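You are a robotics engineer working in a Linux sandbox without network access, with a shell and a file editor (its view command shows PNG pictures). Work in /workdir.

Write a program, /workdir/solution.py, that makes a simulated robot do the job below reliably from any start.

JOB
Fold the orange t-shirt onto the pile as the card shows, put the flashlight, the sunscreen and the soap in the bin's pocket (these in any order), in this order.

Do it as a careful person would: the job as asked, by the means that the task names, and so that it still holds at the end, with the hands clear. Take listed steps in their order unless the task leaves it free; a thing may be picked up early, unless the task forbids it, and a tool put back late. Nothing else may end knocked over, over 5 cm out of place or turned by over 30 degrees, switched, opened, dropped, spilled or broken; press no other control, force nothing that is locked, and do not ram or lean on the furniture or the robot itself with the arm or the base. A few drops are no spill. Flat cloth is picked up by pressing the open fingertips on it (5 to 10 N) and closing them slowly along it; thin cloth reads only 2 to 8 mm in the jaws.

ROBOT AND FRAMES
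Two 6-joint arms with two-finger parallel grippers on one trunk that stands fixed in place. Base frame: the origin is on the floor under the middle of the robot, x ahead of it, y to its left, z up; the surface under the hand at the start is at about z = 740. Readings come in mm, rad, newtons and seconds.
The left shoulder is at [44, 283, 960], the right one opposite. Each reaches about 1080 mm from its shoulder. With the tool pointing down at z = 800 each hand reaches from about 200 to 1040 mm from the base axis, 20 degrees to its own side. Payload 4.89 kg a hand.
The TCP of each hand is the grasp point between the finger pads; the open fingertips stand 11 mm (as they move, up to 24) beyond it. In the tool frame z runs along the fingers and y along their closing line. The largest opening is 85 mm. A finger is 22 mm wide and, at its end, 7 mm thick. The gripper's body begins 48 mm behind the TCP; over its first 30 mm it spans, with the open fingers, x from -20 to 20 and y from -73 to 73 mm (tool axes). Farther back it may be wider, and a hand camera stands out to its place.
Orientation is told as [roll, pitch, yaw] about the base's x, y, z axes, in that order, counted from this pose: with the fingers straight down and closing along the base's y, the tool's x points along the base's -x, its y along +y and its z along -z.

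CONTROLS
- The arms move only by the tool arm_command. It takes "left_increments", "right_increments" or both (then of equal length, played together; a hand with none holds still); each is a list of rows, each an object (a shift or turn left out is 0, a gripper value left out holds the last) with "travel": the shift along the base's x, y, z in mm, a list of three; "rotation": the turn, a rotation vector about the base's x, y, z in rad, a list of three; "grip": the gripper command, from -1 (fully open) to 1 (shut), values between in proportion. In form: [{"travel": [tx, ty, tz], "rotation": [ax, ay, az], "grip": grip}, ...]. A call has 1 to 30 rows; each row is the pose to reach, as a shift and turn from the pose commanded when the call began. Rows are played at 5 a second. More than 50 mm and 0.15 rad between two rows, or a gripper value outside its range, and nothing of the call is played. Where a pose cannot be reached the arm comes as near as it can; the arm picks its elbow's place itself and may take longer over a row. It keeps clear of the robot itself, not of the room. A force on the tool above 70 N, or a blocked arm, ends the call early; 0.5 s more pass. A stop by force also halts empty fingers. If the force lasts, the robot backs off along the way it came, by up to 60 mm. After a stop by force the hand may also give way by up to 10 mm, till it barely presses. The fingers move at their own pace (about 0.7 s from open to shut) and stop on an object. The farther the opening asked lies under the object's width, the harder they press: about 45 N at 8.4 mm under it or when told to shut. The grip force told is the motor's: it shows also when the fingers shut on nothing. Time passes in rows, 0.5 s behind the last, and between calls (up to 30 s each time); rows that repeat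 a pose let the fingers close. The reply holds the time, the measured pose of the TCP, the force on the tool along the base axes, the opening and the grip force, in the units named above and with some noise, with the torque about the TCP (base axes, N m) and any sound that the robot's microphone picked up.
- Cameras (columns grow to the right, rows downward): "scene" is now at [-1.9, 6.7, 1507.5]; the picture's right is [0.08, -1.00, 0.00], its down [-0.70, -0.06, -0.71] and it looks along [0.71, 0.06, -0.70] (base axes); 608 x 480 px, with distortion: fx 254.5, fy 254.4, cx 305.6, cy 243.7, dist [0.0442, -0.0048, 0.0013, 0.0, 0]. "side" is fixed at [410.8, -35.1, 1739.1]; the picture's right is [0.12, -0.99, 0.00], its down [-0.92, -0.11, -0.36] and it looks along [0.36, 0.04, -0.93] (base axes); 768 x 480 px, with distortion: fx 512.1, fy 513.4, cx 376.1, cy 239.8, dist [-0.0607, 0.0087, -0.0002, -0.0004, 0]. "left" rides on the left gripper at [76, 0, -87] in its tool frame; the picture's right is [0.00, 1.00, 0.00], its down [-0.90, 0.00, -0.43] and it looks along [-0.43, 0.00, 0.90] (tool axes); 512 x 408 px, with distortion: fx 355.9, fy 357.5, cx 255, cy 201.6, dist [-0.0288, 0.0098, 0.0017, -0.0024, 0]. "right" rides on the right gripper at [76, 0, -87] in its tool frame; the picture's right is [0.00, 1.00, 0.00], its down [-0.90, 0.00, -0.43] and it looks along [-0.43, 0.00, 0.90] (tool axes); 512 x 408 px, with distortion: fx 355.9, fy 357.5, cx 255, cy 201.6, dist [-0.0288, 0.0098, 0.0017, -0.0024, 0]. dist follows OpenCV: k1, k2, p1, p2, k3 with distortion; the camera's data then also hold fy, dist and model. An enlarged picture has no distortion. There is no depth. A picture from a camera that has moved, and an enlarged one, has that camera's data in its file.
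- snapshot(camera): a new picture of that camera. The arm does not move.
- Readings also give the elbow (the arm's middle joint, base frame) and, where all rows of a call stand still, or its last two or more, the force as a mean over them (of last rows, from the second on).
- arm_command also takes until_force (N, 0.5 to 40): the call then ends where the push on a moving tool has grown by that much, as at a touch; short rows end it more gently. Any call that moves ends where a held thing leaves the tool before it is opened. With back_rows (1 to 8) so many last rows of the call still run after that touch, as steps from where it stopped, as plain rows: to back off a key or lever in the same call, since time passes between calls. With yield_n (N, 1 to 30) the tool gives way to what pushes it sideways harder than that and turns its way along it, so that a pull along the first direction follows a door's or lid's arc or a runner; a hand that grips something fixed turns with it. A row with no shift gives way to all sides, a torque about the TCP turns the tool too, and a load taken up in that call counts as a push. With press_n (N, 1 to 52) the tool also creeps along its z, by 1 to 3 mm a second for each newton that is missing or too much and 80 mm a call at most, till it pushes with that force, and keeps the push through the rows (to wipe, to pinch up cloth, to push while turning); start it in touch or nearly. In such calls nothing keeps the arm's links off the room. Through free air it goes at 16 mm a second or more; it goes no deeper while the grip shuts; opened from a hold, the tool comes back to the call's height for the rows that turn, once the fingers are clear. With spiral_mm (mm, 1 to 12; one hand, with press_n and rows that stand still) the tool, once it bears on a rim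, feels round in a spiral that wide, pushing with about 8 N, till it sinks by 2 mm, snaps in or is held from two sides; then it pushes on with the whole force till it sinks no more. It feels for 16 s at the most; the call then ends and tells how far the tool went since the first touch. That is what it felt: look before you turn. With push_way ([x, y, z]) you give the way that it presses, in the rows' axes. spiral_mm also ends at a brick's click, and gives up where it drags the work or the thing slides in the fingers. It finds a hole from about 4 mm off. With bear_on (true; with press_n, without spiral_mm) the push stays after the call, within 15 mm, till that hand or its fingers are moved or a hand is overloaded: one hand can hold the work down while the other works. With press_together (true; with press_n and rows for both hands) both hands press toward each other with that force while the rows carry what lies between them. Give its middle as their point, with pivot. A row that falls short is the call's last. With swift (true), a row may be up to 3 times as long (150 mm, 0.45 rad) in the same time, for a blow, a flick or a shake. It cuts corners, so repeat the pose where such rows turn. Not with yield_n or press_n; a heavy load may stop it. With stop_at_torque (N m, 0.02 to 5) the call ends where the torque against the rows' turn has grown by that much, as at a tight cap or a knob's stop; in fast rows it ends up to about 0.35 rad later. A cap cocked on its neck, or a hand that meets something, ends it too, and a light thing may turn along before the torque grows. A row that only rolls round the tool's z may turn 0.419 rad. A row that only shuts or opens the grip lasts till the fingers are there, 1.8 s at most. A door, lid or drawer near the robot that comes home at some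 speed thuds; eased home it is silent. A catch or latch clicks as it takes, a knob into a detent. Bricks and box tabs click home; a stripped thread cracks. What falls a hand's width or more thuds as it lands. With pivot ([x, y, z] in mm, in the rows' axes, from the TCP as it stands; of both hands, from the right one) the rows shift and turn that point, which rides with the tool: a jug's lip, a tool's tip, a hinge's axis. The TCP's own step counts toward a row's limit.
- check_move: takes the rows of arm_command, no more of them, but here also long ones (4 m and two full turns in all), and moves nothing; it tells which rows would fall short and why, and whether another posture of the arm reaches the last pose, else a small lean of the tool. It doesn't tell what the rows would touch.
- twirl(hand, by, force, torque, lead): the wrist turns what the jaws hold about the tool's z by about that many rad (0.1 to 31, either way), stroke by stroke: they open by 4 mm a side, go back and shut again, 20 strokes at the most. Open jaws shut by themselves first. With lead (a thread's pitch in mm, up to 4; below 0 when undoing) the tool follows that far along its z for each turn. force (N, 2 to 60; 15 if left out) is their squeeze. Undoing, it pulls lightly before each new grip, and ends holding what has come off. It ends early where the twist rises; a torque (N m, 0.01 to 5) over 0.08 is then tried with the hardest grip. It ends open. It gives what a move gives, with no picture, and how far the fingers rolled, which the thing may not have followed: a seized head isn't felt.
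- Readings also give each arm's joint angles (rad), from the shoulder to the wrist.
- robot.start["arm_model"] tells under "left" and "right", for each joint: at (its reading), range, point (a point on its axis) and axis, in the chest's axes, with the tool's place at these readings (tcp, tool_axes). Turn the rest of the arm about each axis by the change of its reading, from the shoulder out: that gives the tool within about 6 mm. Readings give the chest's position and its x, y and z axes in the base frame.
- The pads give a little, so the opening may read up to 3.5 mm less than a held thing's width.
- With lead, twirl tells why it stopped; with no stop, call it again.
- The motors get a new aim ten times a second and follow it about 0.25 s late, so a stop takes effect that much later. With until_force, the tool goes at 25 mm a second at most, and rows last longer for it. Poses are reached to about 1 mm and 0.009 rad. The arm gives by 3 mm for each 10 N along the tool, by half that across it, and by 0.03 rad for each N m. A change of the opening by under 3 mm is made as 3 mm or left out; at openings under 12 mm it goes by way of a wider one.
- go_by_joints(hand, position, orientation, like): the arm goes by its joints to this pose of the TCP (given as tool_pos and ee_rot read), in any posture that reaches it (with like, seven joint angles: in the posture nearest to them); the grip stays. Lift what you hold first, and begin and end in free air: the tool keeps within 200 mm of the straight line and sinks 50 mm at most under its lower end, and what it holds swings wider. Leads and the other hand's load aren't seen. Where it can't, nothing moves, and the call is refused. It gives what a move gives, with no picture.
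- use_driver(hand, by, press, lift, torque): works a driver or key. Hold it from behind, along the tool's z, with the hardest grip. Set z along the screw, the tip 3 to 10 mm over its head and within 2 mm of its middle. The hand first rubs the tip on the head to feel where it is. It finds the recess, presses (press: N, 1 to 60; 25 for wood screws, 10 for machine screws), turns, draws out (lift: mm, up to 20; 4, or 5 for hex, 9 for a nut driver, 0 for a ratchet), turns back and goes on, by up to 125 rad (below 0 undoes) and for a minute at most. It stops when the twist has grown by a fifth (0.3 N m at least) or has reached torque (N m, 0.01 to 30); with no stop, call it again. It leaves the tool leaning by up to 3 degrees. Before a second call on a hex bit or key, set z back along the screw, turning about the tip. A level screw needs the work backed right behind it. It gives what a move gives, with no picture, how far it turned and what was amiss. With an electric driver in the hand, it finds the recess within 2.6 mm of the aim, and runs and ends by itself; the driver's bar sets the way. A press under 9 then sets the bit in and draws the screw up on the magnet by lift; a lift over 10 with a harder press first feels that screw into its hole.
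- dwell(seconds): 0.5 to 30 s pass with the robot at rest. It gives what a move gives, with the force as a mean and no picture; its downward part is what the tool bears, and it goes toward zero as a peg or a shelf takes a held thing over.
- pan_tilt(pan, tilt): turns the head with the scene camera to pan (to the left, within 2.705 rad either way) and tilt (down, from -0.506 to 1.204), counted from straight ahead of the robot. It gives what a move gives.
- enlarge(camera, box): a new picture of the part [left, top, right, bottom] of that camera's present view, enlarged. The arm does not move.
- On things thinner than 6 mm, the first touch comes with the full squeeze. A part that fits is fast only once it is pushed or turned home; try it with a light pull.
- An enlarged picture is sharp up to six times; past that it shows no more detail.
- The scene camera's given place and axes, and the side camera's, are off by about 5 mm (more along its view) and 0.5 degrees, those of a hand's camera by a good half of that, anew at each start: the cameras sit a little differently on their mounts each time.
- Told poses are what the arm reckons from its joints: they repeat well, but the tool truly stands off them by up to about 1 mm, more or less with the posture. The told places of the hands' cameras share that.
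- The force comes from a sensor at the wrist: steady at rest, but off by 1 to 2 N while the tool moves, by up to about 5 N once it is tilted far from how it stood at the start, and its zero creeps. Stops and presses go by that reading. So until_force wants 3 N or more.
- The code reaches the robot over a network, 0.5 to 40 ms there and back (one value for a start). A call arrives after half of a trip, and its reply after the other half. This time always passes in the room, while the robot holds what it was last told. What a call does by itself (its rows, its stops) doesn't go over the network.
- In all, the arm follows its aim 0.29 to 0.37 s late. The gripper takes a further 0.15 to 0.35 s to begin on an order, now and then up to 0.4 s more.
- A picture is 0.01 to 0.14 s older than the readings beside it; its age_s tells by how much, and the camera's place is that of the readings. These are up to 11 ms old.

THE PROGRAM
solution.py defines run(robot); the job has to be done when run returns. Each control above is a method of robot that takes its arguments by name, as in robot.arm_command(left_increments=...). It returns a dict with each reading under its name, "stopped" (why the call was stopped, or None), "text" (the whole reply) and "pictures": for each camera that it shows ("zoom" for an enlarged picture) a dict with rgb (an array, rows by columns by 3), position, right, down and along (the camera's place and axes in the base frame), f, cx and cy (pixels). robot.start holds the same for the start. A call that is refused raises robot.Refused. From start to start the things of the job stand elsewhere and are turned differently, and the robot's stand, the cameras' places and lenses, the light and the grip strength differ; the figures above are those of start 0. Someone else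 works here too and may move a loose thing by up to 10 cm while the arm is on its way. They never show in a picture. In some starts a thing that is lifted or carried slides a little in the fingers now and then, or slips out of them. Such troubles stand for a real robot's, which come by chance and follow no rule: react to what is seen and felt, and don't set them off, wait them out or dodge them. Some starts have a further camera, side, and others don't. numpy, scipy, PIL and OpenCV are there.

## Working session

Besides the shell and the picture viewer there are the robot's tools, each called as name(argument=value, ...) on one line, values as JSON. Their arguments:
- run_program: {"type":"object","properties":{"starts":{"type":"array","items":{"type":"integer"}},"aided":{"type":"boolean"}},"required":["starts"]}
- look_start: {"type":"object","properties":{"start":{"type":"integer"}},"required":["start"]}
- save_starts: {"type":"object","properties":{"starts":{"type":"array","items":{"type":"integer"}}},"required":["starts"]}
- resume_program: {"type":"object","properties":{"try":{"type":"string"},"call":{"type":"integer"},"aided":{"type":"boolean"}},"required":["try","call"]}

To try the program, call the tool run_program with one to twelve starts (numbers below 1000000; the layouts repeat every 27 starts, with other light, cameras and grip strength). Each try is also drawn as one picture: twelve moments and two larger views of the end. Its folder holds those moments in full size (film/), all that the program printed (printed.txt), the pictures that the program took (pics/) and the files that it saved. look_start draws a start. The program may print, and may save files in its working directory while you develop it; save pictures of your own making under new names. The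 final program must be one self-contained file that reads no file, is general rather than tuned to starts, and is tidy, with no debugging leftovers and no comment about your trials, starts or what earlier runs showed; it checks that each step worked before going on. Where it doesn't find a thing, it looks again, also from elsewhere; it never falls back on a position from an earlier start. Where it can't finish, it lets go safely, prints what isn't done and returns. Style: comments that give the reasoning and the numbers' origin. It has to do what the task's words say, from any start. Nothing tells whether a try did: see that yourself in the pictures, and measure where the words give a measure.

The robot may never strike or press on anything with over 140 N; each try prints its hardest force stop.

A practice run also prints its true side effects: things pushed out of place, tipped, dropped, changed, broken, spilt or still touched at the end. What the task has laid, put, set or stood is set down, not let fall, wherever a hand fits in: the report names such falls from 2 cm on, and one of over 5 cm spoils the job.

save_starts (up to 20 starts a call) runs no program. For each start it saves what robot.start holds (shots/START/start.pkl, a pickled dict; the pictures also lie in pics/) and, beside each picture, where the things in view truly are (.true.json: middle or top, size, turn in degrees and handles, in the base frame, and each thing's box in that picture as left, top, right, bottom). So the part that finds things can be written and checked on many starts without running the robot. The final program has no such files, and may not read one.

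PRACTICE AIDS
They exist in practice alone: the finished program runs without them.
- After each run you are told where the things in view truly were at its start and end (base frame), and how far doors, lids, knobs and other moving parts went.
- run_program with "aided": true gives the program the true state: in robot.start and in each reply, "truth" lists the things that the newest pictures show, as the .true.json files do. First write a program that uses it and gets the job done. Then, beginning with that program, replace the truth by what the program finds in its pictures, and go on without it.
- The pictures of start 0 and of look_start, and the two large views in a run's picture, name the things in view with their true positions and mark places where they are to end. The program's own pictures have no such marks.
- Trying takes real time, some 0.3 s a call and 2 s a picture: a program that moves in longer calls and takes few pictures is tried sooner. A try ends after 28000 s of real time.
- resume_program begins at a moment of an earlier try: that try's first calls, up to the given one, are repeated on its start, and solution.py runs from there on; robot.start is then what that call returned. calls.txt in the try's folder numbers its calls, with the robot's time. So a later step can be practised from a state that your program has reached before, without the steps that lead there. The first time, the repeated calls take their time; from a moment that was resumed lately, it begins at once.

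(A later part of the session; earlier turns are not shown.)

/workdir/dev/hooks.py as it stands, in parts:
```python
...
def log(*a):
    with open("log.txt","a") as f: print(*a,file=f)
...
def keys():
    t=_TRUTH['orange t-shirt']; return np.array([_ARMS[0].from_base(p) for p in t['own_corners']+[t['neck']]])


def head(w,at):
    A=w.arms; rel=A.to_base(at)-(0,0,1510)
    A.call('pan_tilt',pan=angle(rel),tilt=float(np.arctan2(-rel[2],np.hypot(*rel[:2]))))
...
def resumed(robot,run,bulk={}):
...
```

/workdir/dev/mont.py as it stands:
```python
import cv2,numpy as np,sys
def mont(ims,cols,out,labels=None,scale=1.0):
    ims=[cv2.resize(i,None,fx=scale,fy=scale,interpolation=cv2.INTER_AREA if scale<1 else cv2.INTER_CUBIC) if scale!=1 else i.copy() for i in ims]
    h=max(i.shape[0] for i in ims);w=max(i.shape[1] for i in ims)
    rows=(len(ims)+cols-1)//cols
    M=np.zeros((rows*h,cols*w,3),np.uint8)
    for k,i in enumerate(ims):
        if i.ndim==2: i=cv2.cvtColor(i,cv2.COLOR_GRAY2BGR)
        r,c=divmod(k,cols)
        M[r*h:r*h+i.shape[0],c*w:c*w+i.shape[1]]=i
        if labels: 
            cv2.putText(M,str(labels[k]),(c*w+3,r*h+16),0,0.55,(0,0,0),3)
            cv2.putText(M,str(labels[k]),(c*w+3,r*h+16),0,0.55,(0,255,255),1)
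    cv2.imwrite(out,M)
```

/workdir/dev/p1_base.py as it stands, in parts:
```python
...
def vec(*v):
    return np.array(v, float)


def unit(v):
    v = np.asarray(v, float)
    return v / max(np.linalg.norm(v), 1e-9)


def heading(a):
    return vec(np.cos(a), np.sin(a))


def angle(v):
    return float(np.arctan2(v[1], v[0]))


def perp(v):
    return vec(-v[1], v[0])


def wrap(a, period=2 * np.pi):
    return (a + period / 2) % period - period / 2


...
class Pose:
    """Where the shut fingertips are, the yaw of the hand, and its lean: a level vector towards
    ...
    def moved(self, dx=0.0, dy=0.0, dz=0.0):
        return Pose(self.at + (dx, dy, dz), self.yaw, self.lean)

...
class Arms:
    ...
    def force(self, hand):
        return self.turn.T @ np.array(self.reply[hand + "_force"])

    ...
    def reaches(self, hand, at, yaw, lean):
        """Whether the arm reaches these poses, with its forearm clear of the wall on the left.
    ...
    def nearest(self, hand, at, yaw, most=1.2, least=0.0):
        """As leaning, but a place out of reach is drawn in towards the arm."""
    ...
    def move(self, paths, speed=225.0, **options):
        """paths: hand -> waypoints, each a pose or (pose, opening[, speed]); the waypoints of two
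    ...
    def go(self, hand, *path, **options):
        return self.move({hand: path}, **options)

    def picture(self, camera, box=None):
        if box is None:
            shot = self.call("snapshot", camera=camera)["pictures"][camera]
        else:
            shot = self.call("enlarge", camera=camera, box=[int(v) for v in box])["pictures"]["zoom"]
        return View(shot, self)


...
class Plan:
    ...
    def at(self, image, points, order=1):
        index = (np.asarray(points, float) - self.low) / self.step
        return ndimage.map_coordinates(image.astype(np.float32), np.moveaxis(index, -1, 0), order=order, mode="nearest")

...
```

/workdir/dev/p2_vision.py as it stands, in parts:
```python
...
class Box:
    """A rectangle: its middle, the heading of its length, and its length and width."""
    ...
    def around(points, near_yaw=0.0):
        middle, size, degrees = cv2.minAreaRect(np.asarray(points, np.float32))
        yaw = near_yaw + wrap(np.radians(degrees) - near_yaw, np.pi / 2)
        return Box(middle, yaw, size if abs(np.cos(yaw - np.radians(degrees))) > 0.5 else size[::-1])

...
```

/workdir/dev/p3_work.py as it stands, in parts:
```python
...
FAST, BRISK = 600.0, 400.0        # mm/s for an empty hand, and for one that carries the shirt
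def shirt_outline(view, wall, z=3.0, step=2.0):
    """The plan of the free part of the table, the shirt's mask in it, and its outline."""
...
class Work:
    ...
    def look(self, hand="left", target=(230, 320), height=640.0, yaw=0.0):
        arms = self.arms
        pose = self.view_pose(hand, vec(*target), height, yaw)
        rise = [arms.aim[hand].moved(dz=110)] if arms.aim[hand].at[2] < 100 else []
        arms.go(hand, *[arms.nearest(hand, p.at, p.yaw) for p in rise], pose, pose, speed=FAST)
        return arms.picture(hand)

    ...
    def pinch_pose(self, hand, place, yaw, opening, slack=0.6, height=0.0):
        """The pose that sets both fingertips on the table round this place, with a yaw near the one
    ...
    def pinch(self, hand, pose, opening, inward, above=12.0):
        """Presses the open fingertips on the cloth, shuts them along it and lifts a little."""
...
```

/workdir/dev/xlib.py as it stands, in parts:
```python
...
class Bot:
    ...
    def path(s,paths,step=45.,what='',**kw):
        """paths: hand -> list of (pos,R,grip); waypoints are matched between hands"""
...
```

```bash
cd /workdir/dev; cat p2_vision.py p3_work.py
```

```text
# ----------------------------------------------------------------------------------------------
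# Seeing
# ----------------------------------------------------------------------------------------------

TABLE_TINT = vec(0.08, -0.19)     # log(red / green) and log(blue / green) of the table top
TABLE_WIDTH = 1235.0              # its left edge stands at a wall
BIN = vec(400.0, 265.0)           # length and width at the rim
RIM, PILE_TOP = 36.0, 46.0


class Tints:
    """Colours as log ratios to green. They hardly change with shade, and the camera's cast is
    taken out by way of the table, which then reads 0, 0."""

    def __init__(self, rgb, blur=0.8):
        light = np.log(cv2.GaussianBlur(rgb.astype(np.float32), (0, 0), blur) + 4)
        self.light = light[..., 1]
        red, blue = light[..., 0] - self.light, light[..., 2] - self.light
        top = (np.hypot(red - TABLE_TINT[0], blue - TABLE_TINT[1]) < 0.12) & (self.light > 4.4)
        cast = (np.median(red[top]), np.median(blue[top])) if top.sum() > 200 else TABLE_TINT
        self.red, self.blue = red - cast[0], blue - cast[1]
        self.table_light = np.median(self.light[top]) if top.sum() > 200 else 5.1

    # Thresholds lie about half way between the table and the thing: the shirt reads (0.48, -0.36),
    # the pile (-0.35, -0.19) and the bin (-0.53, 0.50).
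    @property
    def orange(self):
        return (self.red > 0.24) & (self.blue < 0.02) & (self.red - self.blue > 0.36)

    @property
    def green(self):
        return (self.red < -0.18) & (self.blue < 0.1)

    @property
    def bin_blue(self):
        return (self.red < -0.25) & (self.blue > 0.25)


def opened(mask, size=3):
    return cv2.morphologyEx(mask.astype(np.uint8), cv2.MORPH_OPEN, np.ones((size, size), np.uint8)) > 0


def closed(mask, size):
    disc = cv2.getStructuringElement(cv2.MORPH_ELLIPSE, (size, size))
    return cv2.morphologyEx(mask.astype(np.uint8), cv2.MORPH_CLOSE, disc) > 0


def largest(mask):
    labels, count = ndimage.label(mask)
    return labels == 1 + np.argmax(np.bincount(labels.ravel())[1:]) if count else mask


class Box:
    """A rectangle: its middle, the heading of its length, and its length and width."""

    def __init__(self, middle, yaw, size):
        self.middle, self.yaw, self.size = np.array(middle, float), float(yaw), np.array(size, float)

    @staticmethod
    def around(points, near_yaw=0.0):
        middle, size, degrees = cv2.minAreaRect(np.asarray(points, np.float32))
        yaw = near_yaw + wrap(np.radians(degrees) - near_yaw, np.pi / 2)
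        return Box(middle, yaw, size if abs(np.cos(yaw - np.radians(degrees))) > 0.5 else size[::-1])

    def local(self, points):
        return (np.asarray(points, float)[..., :2] - self.middle) @ turn2(self.yaw)

    def place(self, points):
        return self.middle + np.asarray(points, float) @ turn2(self.yaw).T

    @property
    def corners(self):
        return self.place(np.array([[-1, -1], [1, -1], [1, 1], [-1, 1]]) * self.size / 2)

    def clearance(self, points):
        """How far the points lie outside; negative inside."""
        over = np.abs(self.local(points)) - self.size / 2
        return np.linalg.norm(np.maximum(over, 0), axis=-1) + np.minimum(over.max(-1), 0)


def find_pile(view, low, high):
    """The outline of the green pile, or None."""
    plan = Plan(view, low, high, PILE_TOP)
    mask = largest(opened(plan.sample(Tints(view.rgb).green.astype(np.float32)) > 0.5, 5))
    return plan.outline(mask) if mask.sum() * plan.step ** 2 > 15000 else None


def find_bin(view, pile_middle):
    """The rim of the bin that the pile lies in, or None unless it is seen whole."""
    plan = Plan(view, pile_middle - 330, pile_middle + 330, RIM)
    tints = Tints(view.rgb)
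    mask = largest(opened(plan.sample((tints.bin_blue | tints.green).astype(np.float32)) > 0.5))
    if not mask.any():
        return None
    box = Box.around(plan.outline(mask))
    return Box(box.middle, box.yaw, BIN) if np.all(np.abs(box.size - BIN) < 25) else None


def find_edge(view, point, yaws, gaps, span):
    """A table edge: the line with a heading out of yaws, a distance out of gaps short of the point,
    where the dark floor gives way to the bright top most clearly. span is the part of the line that
    is looked at. Returns the heading across the edge, the distance and the mean step in brightness."""
    plan = Plan(view, point - 900, point + 900, 0.0, 3.0)
    tints = Tints(view.rgb)
    light = plan.sample(tints.light)
    top = plan.sample((np.hypot(tints.red, tints.blue) < 0.12).astype(np.float32))
    along = np.arange(span[0], span[1], 10.0)
    best = (0.0, 0.0, 0.0)
    for yaw in yaws:
        line = point - gaps[:, None, None] * heading(yaw) + along[:, None] * perp(heading(yaw))
        inner, outer = line + 6 * heading(yaw), line - 6 * heading(yaw)
        step = np.clip(plan.at(light, inner) - plan.at(light, outer), 0, 0.9) * plan.at(top, inner)
        score = (step * plan.at(plan.seen, outer, 0)).mean(1)
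        if score.max() > best[2]:
            best = (yaw, gaps[np.argmax(score)], score.max())
    return best


# ----------------------------------------------------------------------------------------------
# The work place and the moves that handle cloth
# ----------------------------------------------------------------------------------------------

FAST, BRISK = 600.0, 400.0        # mm/s for an empty hand, and for one that carries the shirt


def shirt_outline(view, wall, z=3.0, step=2.0):
    """The plan of the free part of the table, the shirt's mask in it, and its outline."""
    plan = Plan(view, (-120, -200), (560, wall), z, step)
    mask = plan.sample(Tints(view.rgb).orange.astype(np.float32)) > 0.5
    mask = ndimage.binary_fill_holes(largest(closed(opened(mask), 5)))
    if mask.sum() * step ** 2 < 4000:
        raise Trouble("the shirt is not in view")
    return plan, mask, plan.outline(mask)


def tip_of(outline, index, reach=35.0):
    """The place of an outline's tip and the direction from it into the cloth."""
    tip = outline[index]
    ring = np.roll(outline, -index, 0)
    far = np.linalg.norm(ring - tip, axis=1) > reach
    ahead, behind = ring[np.argmax(far)], ring[::-1][np.argmax(far[::-1])]
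    opening = (angle(behind - tip) - angle(ahead - tip)) % (2 * np.pi)
    return tip, heading(angle(ahead - tip) + opening / 2)


class Work:
    def __init__(self, robot):
        self.arms = Arms(robot)
        self.bin = None
        self.steps = 1
        self.bulk = {}        # for a hand that holds cloth: where the cloth hangs, counted from its yaw

    def survey(self):
        """Finds the table, the bin and the pile, and sets the table's frame."""
        arms = self.arms
        view = View(arms.robot.start["pictures"]["scene"], arms)
        pile = Box.around(find_pile(view, (-200, -1200), (1300, 1200))).middle
        yaw, gap, _ = find_edge(view, pile, angle(pile) + np.radians(np.arange(-40, 40, 1.0)),
                                np.arange(220, 450, 3.0), (-250, 450))
        _, right, _ = find_edge(view, pile, [yaw + np.pi / 2], np.arange(250, 600, 3.0), (-250, 250))
        # The head sees the lower edge of the table's front, which seems 22 mm nearer.
        gap -= 22
        arms.set_frame(arms.to_base([*(pile - gap * heading(yaw) + 160 * perp(heading(yaw))), 0]), yaw)
        arms.wall = TABLE_WIDTH - right - 160
        arms.move({h: [arms.aim[h].to(z=max(arms.aim[h].at[2], 330)), pose] for h, pose in
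                   (("left", self.view_pose("left", (230, 330))), ("right", self.view_pose("right", (250, -230), 520)))},
                  FAST)
        views = {h: arms.picture(h) for h in HANDS}
        pile = Box.around(find_pile(views["right"], (0, -450), (600, 150))).middle
        box = find_bin(views["right"], pile)
        yaw, gap, _ = find_edge(views["left"], vec(200, 250), np.radians(np.arange(-2, 2.1, 0.25)),
                                np.arange(160, 240, 1.5), (-250, 250))
        origin = vec(200, 250) - gap * heading(yaw)
        origin += perp(heading(yaw)) * np.max((box.corners - origin) @ perp(heading(yaw)))
        self.bin = Box((box.middle - origin) @ turn2(yaw), box.yaw - yaw, BIN)
        arms.wall -= origin[1]
        arms.set_frame(arms.to_base([*origin, 0]), arms.yaw + yaw)

    def view_pose(self, hand, target, height=640.0, yaw=0.0):
        """A pose from which the hand's camera has the target in the part of its picture that the
        fingers leave free: that lies 14 degrees ahead of the tool's axis."""
        for tilt in np.arange(0.08, 0.9, 0.06):
            for way in (0, 0.3, -0.3, 0.6, -0.6, 0.9, -0.9):
                pose = Pose((0, 0, 0), yaw + way, tilt * heading(yaw + way))
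                camera = vec(*(target - height * np.tan(tilt + 0.3) * heading(pose.yaw)), height)
                pose.at = camera - pose.axes @ (CAMERA - (0, 0, TIP))
                if self.arms.reaches(hand, pose.at, pose.yaw, pose.lean):
                    return pose
        raise Trouble("the %s camera cannot see %s" % (hand, target))

    def look(self, hand="left", target=(230, 320), height=640.0, yaw=0.0):
        arms = self.arms
        pose = self.view_pose(hand, vec(*target), height, yaw)
        rise = [arms.aim[hand].moved(dz=110)] if arms.aim[hand].at[2] < 100 else []
        arms.go(hand, *[arms.nearest(hand, p.at, p.yaw) for p in rise], pose, pose, speed=FAST)
        return arms.picture(hand)

    def clear_of_bin(self, pose, opening):
        """Whether the fingers and the camera stay off the bin's rim."""
        fingers = [(x, s * (opening / 2 + wide), TIP - back) for x in (-12, 12) for s in (-1, 1)
                   for wide, back in ((8, 0), (22, 40))]
        camera = [(x, y, z) for x in (55, 105) for y in (-25, 25) for z in (-110, -65)]
        points = pose.tcp + np.array(fingers + camera) @ pose.axes.T
        return not np.any((self.bin.clearance(points) < 6) & (points[:, 2] < RIM + 14)) and points[8:, 2].min() > 12

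    def pinch_pose(self, hand, place, yaw, opening, slack=0.6, height=0.0):
        """The pose that sets both fingertips on the table round this place, with a yaw near the one
        asked or its reverse, or None. The hand leans only about the line between its fingertips,
        so that both touch."""
        arms = self.arms
        turn, flip, tilt = (a.ravel() for a in np.meshgrid(
            np.linspace(-slack, slack, 13), np.arange(-2, 3) * np.pi, np.arange(-0.8, 0.81, 0.05)))
        yaws = yaw + turn + flip
        way = heading(yaws).T
        # A leaning finger touches with its rear corner, 11 mm from its middle.
        at = np.column_stack([place + way * np.clip(40 * tilt, -8, 8)[:, None], height + 11 * np.abs(np.sin(tilt))])
        lean = way * tilt[:, None]
        good = arms.reaches(hand, at, yaws, lean) & arms.reaches(hand, at + (0, 0, 70), yaws, lean)
        cost = 1.5 * np.abs(tilt) + np.abs(turn) + 0.1 * np.abs(yaws - angle(place - arms.foot[hand][:2]))
        for k in [k for k in np.argsort(cost) if good[k]][:150]:
            pose = Pose(at[k], yaws[k], lean[k])
            if self.clear_of_bin(pose, opening) and min(arms.room(hand, pose), arms.room(hand, pose.moved(dz=70))) > 0:
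                return pose
        return None

    def pinch(self, hand, pose, opening, inward, above=12.0):
        """Presses the open fingertips on the cloth, shuts them along it and lifts a little."""
        arms = self.arms
        now = arms.aim[hand]
        over = pose.moved(dz=70)
        path = [now.moved(dz=70)] if now.at[2] < 50 else []
        arms.go(hand, *[(p, opening) for p in path], (over, opening), (pose.moved(dz=above), opening, 200), speed=FAST)
        if not arms.go(hand, pose.moved(dz=-8), until_force=4):
            raise Trouble("the fingers met nothing")
        # The arm gives 0.3 mm for each newton: 1.3 mm more make the touch about 6 N. As the fingers
        # shut they grow longer, and the hand rises with them.
        touch = arms.aim[hand].moved(dz=-1.3)
        grow = TIP - tip_length(opening)
        widths = np.linspace(opening, 0, self.steps + 1)[1:]
        arms.play({hand: [(touch.moved(dz=0.8 * (grow - TIP + tip_length(w))), w) for w in widths]})
        self.bulk[hand] = angle(inward) - pose.yaw
        log("pinched", hand, touch.at, arms.opening(hand), arms.force(hand))
        if arms.opening(hand) < 0.8:
            raise Trouble("the fingers shut on nothing")

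    def pinch_tip(self, hand, tip, inward, inset=17.0, opening=40.0, above=12.0):
        pose = self.pinch_pose(hand, tip + inset * inward, angle(inward), opening, slack=1.2)
        if pose is None:
            raise Trouble("the %s hand cannot get at %s" % (hand, tip.round()))
        self.pinch(hand, pose, opening, inward, above)

    def yaw_for(self, hand, way):
        """The yaw at which the held cloth leaves the fingers towards this heading."""
        plane = angle(self.arms.aim[hand].at - self.arms.foot[hand])
        return plane + np.clip(wrap(way - self.bulk[hand] - plane), -2.5, 2.5)

    def pair(self, right_at, span, line=np.pi / 2):
        """Poses for two hands that hold the cloth span apart, the right one as near this place as
        both arms allow."""
        arms = self.arms
        yaws = {"right": self.yaw_for("right", line), "left": self.yaw_for("left", line + np.pi)}
        shifts = sorted(((x, y) for x in range(-300, 1, 15) for y in range(-150, 151, 15)),
                        key=lambda s: np.hypot(s[0], 2 * s[1]))
        for shift in shifts:
            at = vec(*shift, 0) + right_at
            right = arms.leaning("right", at, yaws["right"])
            left = right and arms.leaning("left", at + (*(span * heading(line)), 0), yaws["left"])
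            if left:
                return {"left": left, "right": right}
        raise Trouble("the arms cannot hold the shirt there")

    def move_pair(self, pairs, speed=BRISK, **options):
        return self.arms.move({h: [p[h] for p in pairs] for h in HANDS}, speed, **options)

    def span(self):
        return dist(self.arms.aim["left"].at, self.arms.aim["right"].at)

    def let_go(self, *hands):
        arms = self.arms
        arms.move({h: [(arms.aim[h], 50.0), (arms.aim[h].moved(dz=25), 85.0)] for h in hands})
        for hand in hands:
            self.bulk.pop(hand, None)
```

```bash
cd /workdir/dev; cat hooks.py e3.py e4.py e5.py x.sh sheet.py runs.py layouts.py devutil.py
```

```text
import time as _time, os as _os, re as _re, json as _json
np.set_printoptions(precision=1,suppress=True,linewidth=200)
_T0=_time.time(); _N=[0]; _TRUTH={}; _ARMS=[]
def log(*a):
    with open("log.txt","a") as f: print(*a,file=f)
def variant():
    m=_re.search(r'start(\d+)',_os.getcwd()); return int(m.group(1)) if m else 0
_call=Arms.call
def _logged(self,name,**args):
    rep=_call(self,name,**args); _N[0]+=1; _ARMS[:]=[self]
    tr=rep.get('truth') or []
    for t in tr: _TRUTH[t['name']]=t
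    import sys
    f=sys._getframe(1); who=[]
    while f and f.f_code.co_name not in('run','<module>'):
        if f.f_code.co_name not in('play','move','go','call'): who.append(f.f_code.co_name)
        f=f.f_back
    s=f"[{_N[0]}] {name[:4]} {'<'.join(who[:3])} real={_time.time()-_T0:.0f} t={self.reply['t']:.1f}"
    for h in HANDS:
        if h+'_increments' in args:
            m=self.measured(h); s+=f" {h[0].upper()}{m.at.round()} y{m.yaw:.1f} l{np.linalg.norm(m.lean):.2f} F{self.force(h)} w{self.opening(h)}"
    if rep['stopped']: s+=' STOP '+('touch' if 'as much as was asked' in rep['stopped'] else rep['stopped'][:150])
    if 'fall' in rep['text'] or 'short' in rep['text'] or 'sound' in rep['text']: s+=' TEXT '+' | '.join(l.replace('hand out of reach, approached as far as the arm can','') for l in rep['text'].split('\n') if 'fall' in l or 'short' in l or 'sound' in l)[:200]
    log(s)
    if rep.get('pictures'):
        meta={'n':_N[0],'t':self.reply['t'],'who':who,'cam':list(rep['pictures'])[0],'origin':self.origin.tolist(),'yaw':float(self.yaw),'wall':float(self.wall),'truth':tr,
              'hands':{h:self.measured(h).at.tolist() for h in HANDS},'open':{h:self.opening(h) for h in HANDS}}
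        with open('meta.jsonl','a') as f: f.write(_json.dumps(meta)+'\n')
        if any(t['name']=='orange t-shirt' for t in tr): log('   TRUTH',keys().round().tolist(),_TRUTH['orange t-shirt']['lies_open'],_TRUTH['orange t-shirt']['top_z']-740)
    return rep
Arms.call=_logged
def keys():
    t=_TRUTH['orange t-shirt']; return np.array([_ARMS[0].from_base(p) for p in t['own_corners']+[t['neck']]])


def head(w,at):
    A=w.arms; rel=A.to_base(at)-(0,0,1510)
    A.call('pan_tilt',pan=angle(rel),tilt=float(np.arctan2(-rel[2],np.hypot(*rel[:2]))))
def zoom(w):
    return w.arms.picture('scene',(304-130,240-120,304+130,240+120))
def run(robot):
    import traceback
    try: main(robot)
    except Exception: log(traceback.format_exc()[-700:])
def resumed(robot,run,bulk={}):
    "a Work set up as in an earlier try"
    import pickle
    s=int(_re.search(r'start(\d+)',run).group(1))
    st=pickle.load(open(f'/workdir/shots/{s%27}/start.pkl','rb'))
    for k in ('arm_model','chest position'):
        if k not in robot.start: robot.start[k]=st[k]
    if 'left_tool_pos' not in robot.start: robot.start.update(robot.dwell(seconds=0.5))
    m=_json.loads(open(f'/workdir/runs/{run}/meta.jsonl').readlines()[-1])
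    b=_re.search(r'bin \[ *(\S+) +(\S+) *\] (\S+)',open(f'/workdir/runs/{run}/log.txt').read())
    w=Work(robot); w.arms.set_frame(m['origin'],m['yaw']); w.arms.wall=m['wall']
    w.bin=Box([float(b.group(1)),float(b.group(2))],float(b.group(3)),BIN); w.bulk=dict(bulk)
    log('frame',w.arms.origin,'bin',w.bin.middle,w.bin.yaw,'resumed',run,[w.arms.aim[h].yaw for h in HANDS])
    return w

def both(w,x,y,z,span,most=1.45,least=0.):
    A=w.arms
    r=A.leaning('right',(x,y,z),w.yaw_for('right',np.pi/2),most,least)
    l=A.leaning('left',(x,y+span,z),w.yaw_for('left',-np.pi/2),most)
    return {'left':l,'right':r} if r and l else None
def farthest(w,y,z,span,most,top=440):
    for x in range(top,-100,-10):
        if both(w,x,y,z,span,most): return x
def near_both(w,x,y,z,span,most=1.45,least=0.):
    while not both(w,x,y,z,span,most,least): x+=-10 if x>0 else 10
    return both(w,x,y,z,span,most,least)
def lift(w):
    A=w.arms
    return {h:A.nearest(h,A.aim[h].at+(0,0,90),A.aim[h].yaw,least=np.linalg.norm(A.aim[h].lean)) for h in HANDS}
def main(robot):
    w=Work(robot); A=w.arms; v=variant()
    kind,drag,w.steps={0:(0,0,1),1:(0,1,3),4:(1,0,1),5:(2,1,1),2:(1,1,3),3:(2,0,1),7:(0,1,1),8:(1,0,3),9:(2,1,1),13:(2,0,3),14:(1,1,1),17:(0,0,1)}[v]
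    w.survey(); log('frame',A.origin,A.yaw,'wall',A.wall,'bin',w.bin.middle,w.bin.yaw,'variant',kind,drag,w.steps)
    head(w,vec(100,180,230))
    plan,mask,out=shirt_outline(A.picture('left'),A.wall,10)
    c=plan.xy[mask].mean(0)
    score=np.linalg.norm(out-c,axis=1)-0.3*np.maximum(out[:,0]-330,0)-np.maximum(70-w.bin.clearance(out),0)
    w.pinch_tip('left',*tip_of(out,int(np.argmax(score))),above=30)
    now=A.aim['left']; land=vec(40,40); d=unit(vec(0.45,0.9))
    yaw=w.yaw_for('left',angle(-d))
    path=[A.nearest('left',(*(land+s*d),z),yaw,0.9) for s,z in ((0,490),(0,490),(40,450),(170,330),(310,200),(440,60))]
    A.go('left',(A.nearest('left',(*(0.7*now.at[:2]+0.3*land),300),now.yaw),0.),*path,speed=BRISK)
    view=w.look('right',(120,110),430,0.6)
    plan,mask,out=shirt_outline(view,A.wall)
    k=int(np.argmax(np.linalg.norm(out-path[-1].at[:2],axis=1))); tip,inw=tip_of(out,k)
    log('tip',tip,'len',dist(tip,path[-1].at[:2]),'to keys',np.linalg.norm(keys()[:,:2]-tip,axis=1))
    w.pinch_tip('right',tip,inw)
    s=w.span()+10; x0=farthest(w,40,280,s,1.3,290)
    up=near_both(w,100,20,340,s)
    w.move_pair([lift(w),up,up]); zoom(w)
    w.move_pair([near_both(w,x0,40,290,s),near_both(w,x0-40,40,220,s),near_both(w,x0-150,40,120,s),near_both(w,max(x0-270,10),40,35,s,least=0.45)],300)
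    w.let_go('left'); held=A.aim['left'].at[:2]
    plan,mask,out=shirt_outline(w.look(),A.wall)
    a=A.aim['right'].at[:2]
    k=int(np.argmax((out-a)@unit(vec(1,-0.9)))); tip,inw=tip_of(out,k)
    dd=np.linalg.norm(keys()[:,:2]-tip,axis=1); log('B tip',tip,'from A',dist(tip,a),'to keys',dd)
    if dd[:2].min()>25:
        K=keys()[:2,:2]; B=K[np.argmax(np.linalg.norm(K-a,axis=1))]; tip,inw=tip_of(out,int(np.argmin(np.linalg.norm(out-B,axis=1))))
    w.pinch_tip('left',tip,inw)
    p=near_both(w,70,70,470,205,least=0.3)
    w.move_pair([lift(w),p])
    A.go('left',p['left'].moved(dy=90),until_force=3.5); s=w.span()-7; log('span',w.span()); zoom(w)
    Y=100
    if kind==0:
        x0=farthest(w,Y,410,s,1.45); log('x0',x0)
        w.move_pair([near_both(w,x0,Y,440,s)]*3+[near_both(w,x0-b,Y,z,s) for b,z in ((30,390),(130,300),(250,200),(340,100),(410,20))],225)
    else:
        x0=farthest(w,Y,330,s,1.2)-30; log('x0',x0)
        def at(x,z,l):
            p=near_both(w,x,Y,z,s,least=max(l,0.)); return p
        f=at(x0,350,1.2); b=at(x0-230,450,0.5)
        mid=lambda t,z:{h:b[h].towards(f[h],t).to(z=z) for h in HANDS}
        fwd=[mid(.3,450),mid(.72,420),f,at(x0,275,1.1),at(x0-10,205,1.0)]
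        if kind==1:
            w.move_pair([b]*6,225); seq=fwd
        else:
            w.move_pair([mid(.7,450)]*6,225); seq=[mid(.3,450),mid(0,450)]+fwd
        t0=A.reply['t']
        A.play({h:[(p[h],None) for p in seq] for h in HANDS},swift=True); log('swing rows',len(seq),'took',A.reply['t']-t0-0.5)
        zoom(w); n=keys()[4]; xe=min(n[0]-430,20)
        w.move_pair([near_both(w,xe+70,Y,100,s),near_both(w,xe,Y,20,s)],225)
    w.let_go(*HANDS)
    A.move({'right':[A.aim['right'].moved(dz=100),A.nearest('right',(60,-300,400),0.)],'left':[A.aim['left'].moved(dz=100),w.view_pose('left',vec(230,260))]},FAST)
    A.picture('left')
    K=keys(); n=K[4,:2]; ax=unit(n-K[:2,:2].mean(0))
    if n[0]<420:
        go=vec(450-n[0],20)
        if drag==0:
            w.pinch('left',w.pinch_pose('left',n-28*ax,angle(ax),40.),40.,-ax)
            a=A.aim['left']; A.go('left',a.moved(dz=6),A.nearest('left',a.at+(*go,6),a.yaw),speed=120); w.let_go('left')
        else:
            p=w.pinch_pose('left',n-22*ax,angle(ax),85.,slack=0.1,height=-13); e=A.nearest('left',p.at+(*go,0),p.yaw); p.lean=e.lean
            A.go('left',(p.moved(dz=70),85.),(p.moved(dz=14),85.,200),speed=FAST); A.go('left',p.moved(dz=-10),until_force=4)
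            a=A.aim['left'].moved(dz=-1); A.go('left',a,a.moved(*go),speed=120); log('pressed',A.force('left')); A.go('left',A.aim['left'].moved(dz=30))
        w.look(target=(230,260))

def both(w,x,y,z,span,most=1.45,least=0.,line=np.pi/2,out=0.):
    A=w.arms
    r=A.leaning('right',(x,y,z),w.yaw_for('right',line-out),most,least)
    l=A.leaning('left',(*(vec(x,y)+span*heading(line)),z),w.yaw_for('left',line-np.pi+out),most)
    return {'left':l,'right':r} if r and l else None
def near_both(w,x,y,z,span,**k):
    while not both(w,x,y,z,span,**k): x+=-10 if x>0 else 10
    return both(w,x,y,z,span,**k)
def lift(w):
    A=w.arms
    return {h:A.nearest(h,A.aim[h].at+(0,0,90),A.aim[h].yaw,least=np.linalg.norm(A.aim[h].lean)) for h in HANDS}
def main(robot):
    w=resumed(robot,'008_start0'); A=w.arms
    w.bulk={'right':np.pi/2-A.aim['right'].yaw,'left':-np.pi/2-A.aim['left'].yaw}
    s=w.span(); line=1.35
    w.move_pair([near_both(w,x,40,z,s,line=line,least=l) for x,z,l in ((50,290,.2),(50,290,.2),(90,220,.3),(170,140,.5),(250,70,.7))],300)
    A.go('left',A.aim['left'].moved(dx=30,dz=-45))
    w.let_go('left')
    plan,mask,out=shirt_outline(w.look(),A.wall)
    k=int(np.argmax(out@heading(line+np.pi/2+0.4))); tip,inw=tip_of(out,k)
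    log('B tip',tip,'to keys',np.linalg.norm(keys()[:,:2]-tip,axis=1))
    w.pinch_tip('left',tip,inw)
    p=near_both(w,100,70,470,245,least=0.3,out=0.8)
    w.move_pair([lift(w),p,p,p]); zoom(w)
    for o,s in ((0.,245),(1.4,245),(2.0,245),(0.8,265)):
        p=near_both(w,100,70,470,s,least=0.3,out=o); w.move_pair([p,p,p]); log('out',o,s); zoom(w)
    s=255; line=1.3
    p=near_both(w,440,50,430,s,out=.8,line=line); x0=p['right'].at[0]; log('x0',x0)
    w.move_pair([p]*4,225); zoom(w)
    w.move_pair([near_both(w,x0-b,y,z,s,out=.8,line=l) for b,y,z,l in ((5,52,385,1.3),(40,60,345,1.33),(130,85,255,1.42),(230,100,160,1.5),(320,105,80,1.57),(390,105,15,1.57))],225)
    w.let_go(*HANDS)
    A.move({'right':[A.aim['right'].moved(dz=100),A.nearest('right',(60,-300,400),0.)],'left':[A.aim['left'].moved(dz=100),w.view_pose('left',vec(230,260))]},FAST)
    A.picture('left')
    K=keys(); n=K[4,:2]; ax=unit(vec(1,0))
    if n[0]>100 and K[4,2]>-5:
        go=vec(470-n[0],270-n[1])
        p=w.pinch_pose('left',n-22*ax,angle(ax),85.,slack=0.1,height=-13); e=A.nearest('left',p.at+(*go,0),p.yaw); p.lean=e.lean
        A.go('left',(p.moved(dz=70),85.),(p.moved(dz=14),85.,200),speed=FAST); A.go('left',p.moved(dz=-10),until_force=4)
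        a=A.aim['left'].moved(dz=-1); A.go('left',a,a.moved(*go),speed=120); log('pressed',A.force('left')); A.go('left',A.aim['left'].moved(dz=30))
        w.look(target=(230,260)); A.picture('left',(60,0,452,312))

def fold(w,p,q,close,opening,end_z=12,tilt=0.5,high=0.75,speed=150):
    A=w.arms; d=unit(q-p); L=dist(p,q)
    pose=w.pinch_pose('left',p,angle(close)+np.pi/2,opening,slack=0.3)
    w.pinch('left',pose,opening,d)
    a=A.aim['left']; path=[]
    for t in np.linspace(0,np.pi,9)[1:]:
        s=(1-np.cos(t))/2
        path.append(Pose((*(a.at[:2]+s*(q-p)),a.at[2]*(1-s)+end_z*s+high*L/2*np.sin(t)),a.yaw,a.lean*(1-s)-d*tilt*s))
    log('reach',[bool(A.reaches('left',x.at,x.yaw,x.lean)) for x in path])
    A.go('left',*path,speed=speed)
    e=A.aim['left']; A.go('left',(e,28.),(e.moved(*(d*10),25),28.),(e.moved(*(d*10),60),40.))
def see(w,t=(240,250)):
    w.look(target=t,height=560); return w.arms.picture('left',(70,0,442,296))
def main(robot):
    w=resumed(robot,'009_start0'); A=w.arms
    o=vec(30.5,224.5); ax=unit(vec(462,270)-o); n=perp(ax)
    P=lambda u,v:o+v*ax+u*n
    fold(w,P(176,320),P(2*92-176+4,320),ax,30.)
    see(w)
    fold(w,P(139,18),P(2*84-139+4,18),ax,30.)
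    see(w)
    fold(w,P(-155,320),P(-(2*92-155+4),320),n,30.,end_z=16)
    fold(w,P(-140,18),P(-(2*84-140+4),18),n,30.,end_z=16)
    see(w)
    fold(w,P(0,14),P(0,2*214-14-6),n,60.,end_z=22,speed=200)
    see(w)
#!/bin/bash
# experiment = parts + logging hooks + the script on stdin
cd /workdir; cat dev/p1_base.py dev/p2_vision.py dev/p3_work.py dev/p[4-9]_*.py dev/hooks.py - 2>/dev/null > solution.py; python3 -m py_compile solution.py
from runs import *
def sheet(runs,cols=5,first=0,scale=0.9,low=(-80,-60),high=(560,633),step=1.6,only=None):
    ims=[];lab=[]
    for r in runs:
        S=shots('/workdir/runs/'+r)[first:]
        if only: S=[S[i] for i in only if -len(S)<=i<len(S)]
        for m,v,k in S:
            if v.position[0]<-400 and v.position[2]>700: im=cv2.resize(v.rgb[:,:,::-1],(int((high[1]-low[1])/step),int((high[0]-low[0])/step)))
            else: im=planpic(v,k,low,high,step)
            ims.append(im); lab.append(f"{r.split('start')[1]} n{m['n']}")
    mont(ims,cols,'/workdir/view/a.png',lab,scale)
from devutil import *
ns=load_code('p1_base','p2_vision'); globals().update(ns)
class FA:
    def __init__(s,m): s.origin=np.array(m['origin']); s.turn=turn3(m['yaw'])
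    def from_base(s,p): return s.turn.T@(np.asarray(p,float)-s.origin)
def shots(run):
    "list of (meta, View, keys) for the pictures of a run"
    metas=[json.loads(l) for l in open(run+'/meta.jsonl')]
    files=[f for f in sorted(glob.glob(run+'/pics/*.png')) if not os.path.basename(f).startswith('000')]
    out=[]
    for m,f in zip(metas,files):
        fa=FA(m); v=View(load_shot(f),fa); v.file=f; v.fa=fa
        t=[t for t in m['truth'] if t['name']=='orange t-shirt']
        k=np.array([fa.from_base(p) for p in t[0]['own_corners']+[t[0]['neck']]]) if t else None
        out.append((m,v,k))
    return out
def planpic(v,k,low=(-60,-60),high=(560,640),step=1.5,z=3):
    p=Plan(v,low,high,z,step); im=show(p.rgb).copy()
    if k is not None:
        for n,q in zip('ABDCN',k):
            c=tuple(int(x) for x in px(p,q)); cv2.circle(im,c,3,(255,255,255),-1); cv2.putText(im,f'{n}{q[2]:.0f}',(c[0]+4,c[1]),0,0.45,(255,0,0),1)
    return im
from runs import *
def layout(s):
    T=truth(s); p=T["bin's pocket"]; ty=np.radians(-45) if s%27==10 else 0.
    by=wrap(np.radians(p['yaw'])-ty,np.pi)+ty
    mid=vec(*p['top'][:2])+148*heading(by)
    box=Box(mid,by,BIN)
    return T,box,ty
def arms_for(s):
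    T,box,ty=layout(s)
    r=FakeRobot(s); A=Arms(r)
    view=View(r.start['pictures']['scene'],A)
    pile=Box.around(find_pile(view,(-200,-1200),(1300,1200))).middle
    yaw,gap,_=find_edge(view,pile,angle(pile)+np.radians(np.arange(-40,40,1.0)),np.arange(220,450,3.0),(-250,450))
    _,right,_=find_edge(view,pile,[yaw+np.pi/2],np.arange(250,600,3.0),(-250,250))
    gap-=22
    o=pile-gap*heading(ty); n=perp(heading(ty)); o2=o+n*np.max((box.corners-o)@n)
    A.set_frame((*o2,740),ty); A.wall=TABLE_WIDTH-right-(o2-o)@n
    return A,Box((box.middle-o2)@turn2(ty),box.yaw-ty,BIN),T
if __name__=='__main__':
  for s in range(27):
    A,b,T=arms_for(s)
    print(s,'feet',A.foot['left'][:2].round(),A.foot['right'][:2].round(),'wall',round(A.wall),'bin',b.middle.round(),round(np.degrees(b.yaw)),'heap',A.from_base(T['orange t-shirt']['centre'])[:2].round())
import sys,os,json,pickle,glob,re
sys.path.insert(0,'/workdir/dev')
import numpy as np,cv2
from mont import mont
np.set_printoptions(precision=1,suppress=True,linewidth=170)
def load_code(*parts):
    ns={}
    for p in parts: exec(compile(open(f'/workdir/dev/{p}.py').read(),p,'exec'),ns)
    return ns
def load_shot(png):
    p=json.load(open(png[:-4]+'.json')); p['rgb']=cv2.imread(png)[:,:,::-1].copy(); return p
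class FakeRobot:
    def __init__(s,i): s.start=pickle.load(open(f'/workdir/shots/{i}/start.pkl','rb'))
def truth(i):
    T={}
    for f in glob.glob(f'/workdir/shots/{i}/pics/*.true.json'):
        for t in json.load(open(f))['things']: T[t['name']]=t
    return T
def show(plan_img):
    "plan image (rows x, cols y) -> upright BGR"
    im=plan_img[::-1,::-1]
    return np.ascontiguousarray(im[:,:,::-1] if im.ndim==3 else im)
def px(plan,p):
    i=(np.asarray(p)[...,:2]-plan.low)/plan.step
    return np.stack([plan.rgb.shape[1]-1-i[...,1],plan.rgb.shape[0]-1-i[...,0]],-1).round().astype(np.int32)
```

```bash
cd /workdir/dev; python3 -c "
from mont import mont
import cv2
ims=[cv2.imread('/workdir/runs/010_start0/pics/'+f) for f in ('060_zoom.png','070_zoom.png')]
print([i.shape for i in ims])
mont(ims,2,'/workdir/view/a.png',['before','after'],1.0)"; cat /workdir/runs/010_start0/printed.txt; nproc; free -g
```

```text
[(410, 512, 3), (410, 512, 3)]
2
               total        used        free      shared  buff/cache   available
Mem:               3           0           3           0           0           3
Swap:              0           0           0
```

View /workdir/view/a.png

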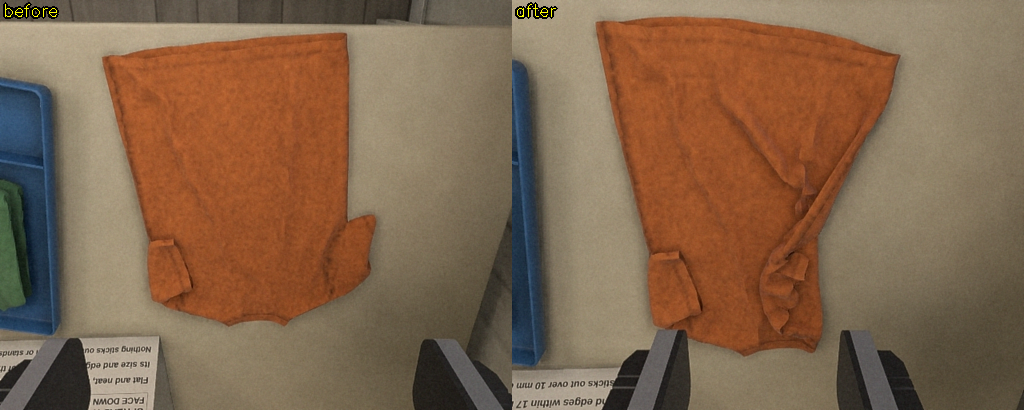

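```bash
cd /workdir; cat > dev/e6.py <<'EOF'

def mirror(p,a,b):
    d=unit(b-a); r=p-a; return a+2*(r@d)*d-r
def arc(w,hand,shift,end_z,high,n=8):
    A=w.arms; a=A.aim[hand]; L=np.linalg.norm(shift); path=[]
    for t in np.linspace(0,np.pi,n+1)[1:]:
        s=(1-np.cos(t))/2
        p=Pose((*(a.at[:2]+s*shift),a.at[2]*(1-s)+end_z*s+high*L/2*np.sin(t)),a.yaw,a.lean)
        path.append(p if A.reaches(hand,p.at,p.yaw,p.lean) else A.nearest(hand,p.at,p.yaw))
    return path
def fold(w,moves,close,opening,end_z=10,high=0.8,speed=150):
    A=w.arms
    for h,(p,q) in moves.items():
        w.pinch(h,w.pinch_pose(h,p,angle(close)+np.pi/2,opening,slack=0.3),opening,unit(q-p))
    A.move({h:arc(w,h,q-p,end_z,high) for h,(p,q) in moves.items()},speed)
    A.move({h:[(A.aim[h],24.),(A.aim[h].moved(*(unit(q-p)*6),20),24.),(A.aim[h].moved(*(unit(q-p)*6),60),30.)] for h,(p,q) in moves.items()})
def see(w,t=(240,250)):
    w.look(target=t,height=560); return w.arms.picture('left',(70,0,442,296))
def packet(w,view):
    plan,mask,out=shirt_outline(view,w.arms.wall,8); b=Box.around(out,0.1); log('box',b.middle,b.yaw,b.size); return b
def main(robot):
    w=resumed(robot,'009_start0'); A=w.arms
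    o=vec(30.5,224.5); ax=unit(vec(462,270)-o); n=perp(ax)
    P=lambda u,v:o+v*ax+u*n
    p=P(137,16); fold(w,{'left':(p,mirror(p,P(88,0),P(153,300)))},n,30.)
    see(w)
    p=P(174,300); fold(w,{'left':(p,P(2*92-174,308))},n,30.)
    see(w)
    fold(w,{'right':(P(-137,16),P(-2*91+137,16)),'left':(P(-146,310),P(-2*92+146,310))},n,30.,end_z=14)
    A.go('right',A.aim['right'].moved(dz=60),A.nearest('right',(60,-300,400),0.),speed=FAST)
    b=packet(w,see(w)); K=keys(); ax=heading(b.yaw); n=perp(ax); o=b.middle-ax*b.size[0]/2
    fold(w,{'left':(P(0,20),P(0,2*214-20))},n,80.,end_z=22,speed=200,high=0.85)
    b=packet(w,see(w))
    head(w,vec(200,200,150))
    p=w.pinch_pose('left',b.middle,b.yaw+np.pi/2,85.,slack=0.1,height=-13); p.yaw=wrap(p.yaw,np.pi)
    A.go('left',(p.moved(dz=90),85.),(p.moved(dz=40),85.,200),speed=FAST); A.go('left',p.moved(dz=-10),until_force=4)
    a=A.aim['left'].moved(dz=-1); e=A.nearest('left',(170,150,a.at[2]),a.yaw-np.sign(a.yaw)*np.pi)
    A.go('left',a,e,speed=120); log('pressed',A.force('left')); A.go('left',A.aim['left'].moved(dz=40))
    see(w,(170,150))
EOF
dev/x.sh < dev/e6.py
```

```text
(no output)
```

resume_program(try="009_start0", call=46, aided=true)

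```text
start 0: the program ran to its end; ended at 152 s after 44 calls; force stops 0; side effects: none; picture: runs/011_start0/film.png
truly, at the start (base frame, mm): orange t-shirt middle [921.0, 360.0, 766.0], its own corners (two of the hem, then the upper outer ends) [[939.0, 356.0, 741.0], [899.0, 409.0, 741.0], [873.0, 443.0, 745.0], [995.0, 295.0, 741.0]], the middle of its top edge [908.0, 475.0, 741.0], 24% lying open; flashlight middle [763.0, -334.0, 755.0], turned -36.0 degrees; bin's pocket top [674.0, 46.0, 744.0], turned 170.0 degrees; sunscreen middle [883.0, -295.0, 787.0], turned -111.0 degrees; soap middle [758.0, -204.0, 754.0], turned -84.0 degrees
truly, at the end (base frame, mm): orange t-shirt middle [751.0, 341.0, 756.0], its own corners (two of the hem, then the upper outer ends) [[664.0, 327.0, 779.0], [735.0, 290.0, 787.0], [750.0, 296.0, 749.0], [730.0, 354.0, 750.0]], the middle of its top edge [660.0, 342.0, 742.0], 23% lying open; flashlight middle [763.0, -334.0, 755.0], turned -36.0 degrees; bin's pocket top [674.0, 46.0, 744.0], turned 170.0 degrees; sunscreen middle [883.0, -295.0, 787.0], turned -111.0 degrees; soap middle [758.0, -204.0, 754.0], turned -84.0 degrees
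```

```bash
cd /workdir; ls runs | tail -2; grep -v TRUTH runs/011_start0/log.txt | cut -c1-170; cd dev; cat > zooms.py <<'EOF'
import sys,glob,cv2
from mont import mont
def zooms(run,cols=3,scale=1.0,first=1,pat='zoom'):
    fs=sorted(glob.glob(f'/workdir/runs/{run}/pics/*{pat}.png'))[first:]
    mont([cv2.resize(cv2.imread(f),(512,410)) for f in fs],cols,'/workdir/view/a.png',[f[-12:-4] for f in fs],scale)
if __name__=='__main__': zooms(sys.argv[1],*[eval(a) for a in sys.argv[2:]])
EOF
python3 zooms.py 011_start0
```

```text
010_start0
011_start0
frame [565.6 188.6 740. ] bin [ 248.9 -165.4] -0.17549019845326191 resumed 009_start0 [0.0010974648125438025, 0.007013415357700947]
[1] arm_ pinch<fold<main real=6 t=80.5 L[ 32. 362.  12.] y0.1 l0.01 F[-0.2 -0.3  0.1] w29.6
[2] arm_ pinch<fold<main real=15 t=81.9 L[ 32. 362.   2.] y0.1 l0.01 F[-0.3 -0.3  1.9] w29.6 STOP touch
[3] arm_ pinch<fold<main real=29 t=83.8 L[ 33. 362.   3.] y0.1 l0.01 F[-0.2 -0.6  5.4] w3.6
pinched left [ 32.3 362.    0.9] 3.6 [-0.2 -0.6  5.4]
[4] arm_ fold<main real=44 t=86.0 L[ 60. 277.  10.] y0.1 l0.01 F[0.1 0.1 0.9] w3.6
[5] arm_ fold<main real=54 t=88.3 L[ 62. 272.  69.] y0.1 l0.01 F[ 0.   0.  -0.3] w29.6
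[6] arm_ look<see<main real=57 t=90.0 L[101. 250. 455.] y0.0 l0.08 F[-0.8 -0.2 -0.1] w29.6
[7] snap picture<look<see real=58 t=90.0
[8] enla picture<see<main real=59 t=90.0
[9] arm_ pinch<fold<main real=62 t=91.9 L[310. 429.  12.] y0.1 l0.00 F[ 0.8 -0.1 -0.2] w29.6
[10] arm_ pinch<fold<main real=69 t=93.2 L[311. 429.   5.] y0.1 l0.00 F[-0.3  0.   2.4] w29.6 STOP touch
[11] arm_ pinch<fold<main real=78 t=94.7 L[311. 429.   5.] y0.1 l0.00 F[-0.4 -0.7  3.6] w4.0
pinched left [310.7 429.1   3.3] 4.0 [-0.4 -0.7  3.6]
[12] arm_ fold<main real=96 t=97.7 L[335. 267.  10.] y0.1 l0.00 F[-0.3  0.3  1.4] w3.1
[13] arm_ fold<main real=116 t=100.0 L[336. 261.  69.] y0.1 l0.00 F[ 0.3 -0.4 -0.3] w30.4
[14] arm_ look<see<main real=122 t=101.8 L[101. 250. 455.] y0.0 l0.08 F[ 0.1 -0.5 -0.4] w30.4
[15] snap picture<look<see real=123 t=101.8
[16] enla picture<see<main real=124 t=101.8
[17] arm_ pinch<fold<main real=130 t=104.0 R[61. 91. 12.] y0.1 l0.00 F[0.  0.3 1.1] w30.0
[18] arm_ pinch<fold<main real=141 t=105.4 R[61. 90.  2.] y0.1 l0.00 F[-0.8  0.1  2.1] w30.0 STOP touch
[19] arm_ pinch<fold<main real=156 t=106.9 R[61. 90.  2.] y0.1 l0.00 F[-1.2  0.3  4.4] w3.6
pinched right [60.6 90.3  0.3] 3.6 [-1.2  0.3  4.4]
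[20] arm_ pinch<fold<main real=172 t=109.0 L[354. 112.  12.] y0.1 l0.00 F[-0.  -0.3  1.1] w30.4
[21] arm_ pinch<fold<main real=181 t=110.3 L[355. 112.   4.] y0.1 l0.00 F[-0.  -0.4  2.3] w30.4 STOP touch
[22] arm_ pinch<fold<main real=195 t=111.8 L[354. 112.   5.] y0.1 l0.00 F[ 0.8 -0.1  4.1] w3.6
pinched left [355.2 111.6   3.1] 3.6 [ 0.8 -0.1  4.1]
[23] arm_ fold<main real=218 t=114.9 L[343. 219.  13.] y0.1 l0.00 F[-0.  -0.5  0.3] w3.6 R[ 52. 180.  14.] y0.1 l0.24 F[ 0.5  1.  -0.2] w3.6
[24] arm_ fold<main real=230 t=117.4 L[342. 225.  73.] y0.1 l0.00 F[ 0.1 -0.1 -0.7] w30.4 R[ 51. 187.  74.] y0.1 l0.24 F[ 0.3  0.8 -0.8] w30.4
[25] arm_ main real=236 t=120.4 R[  61. -300.  400.] y-0.0 l0.00 F[-0.1  0.3  0.2] w30.4
[26] arm_ look<see<main real=239 t=122.4 L[101. 250. 455.] y-0.0 l0.08 F[ 0.2 -0.4 -0.3] w30.4
[27] snap picture<look<see real=240 t=122.4
[28] enla picture<see<main real=241 t=122.4
box [240.  243.1] 0.09406123516018786 [443.7 183.2]
[29] arm_ pinch<fold<main real=245 t=124.3 L[ 39. 224.  12.] y0.1 l0.00 F[ 0.4 -0.2  0.4] w80.0
[30] arm_ pinch<fold<main real=255 t=126.1 L[ 39. 224.  -6.] y0.1 l0.00 F[-0.5 -0.3  2.3] w80.4 STOP touch
[31] arm_ pinch<fold<main real=264 t=127.7 L[ 39. 224.   4.] y0.1 l0.01 F[-0.3 -2.7  8.9] w26.9
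pinched left [ 39.1 224.4  -7.1] 26.9 [-0.3 -2.7  8.9]
[32] arm_ fold<main real=306 t=132.4 L[425. 261.  21.] y0.1 l0.08 F[-0.3 -0.7  1.2] w4.4
[33] arm_ fold<main real=324 t=134.7 L[431. 261.  80.] y0.1 l0.08 F[-0.  -0.3 -0.8] w30.4
[34] arm_ look<see<main real=327 t=137.5 L[102. 250. 454.] y0.0 l0.08 F[-0.  -0.7 -0.6] w30.4
[35] snap picture<look<see real=328 t=137.5
[36] enla picture<see<main real=329 t=137.5
box [378.2 258.2] 0.07130746144503822 [205.9 191.9]
[37] pan_ head<main real=330 t=138.6
[38] arm_ main real=335 t=140.7 L[379. 258.  26.] y-1.5 l0.00 F[ 0.1 -0.9  0.3] w85.3
[39] arm_ main real=356 t=142.8 L[379. 258.  -1.] y-1.5 l0.00 F[ 0.1 -0.6  2.4] w85.3 STOP touch
[40] arm_ main real=413 t=148.7 L[170. 151.  -2.] y1.6 l0.00 F[ 1.1 -0.   2.7] w85.3
pressed [ 1.1 -0.   2.7]
[41] arm_ main real=421 t=149.5 L[169. 151.  37.] y1.6 l0.00 F[-0.  -0.4  0.1] w85.3
[42] arm_ look<see<main real=424 t=151.6 L[ 30. 151. 455.] y0.0 l0.08 F[ 0.   0.  -0.8] w85.3
[43] snap picture<look<see real=426 t=151.6
[44] enla picture<see<main real=426 t=151.6
```

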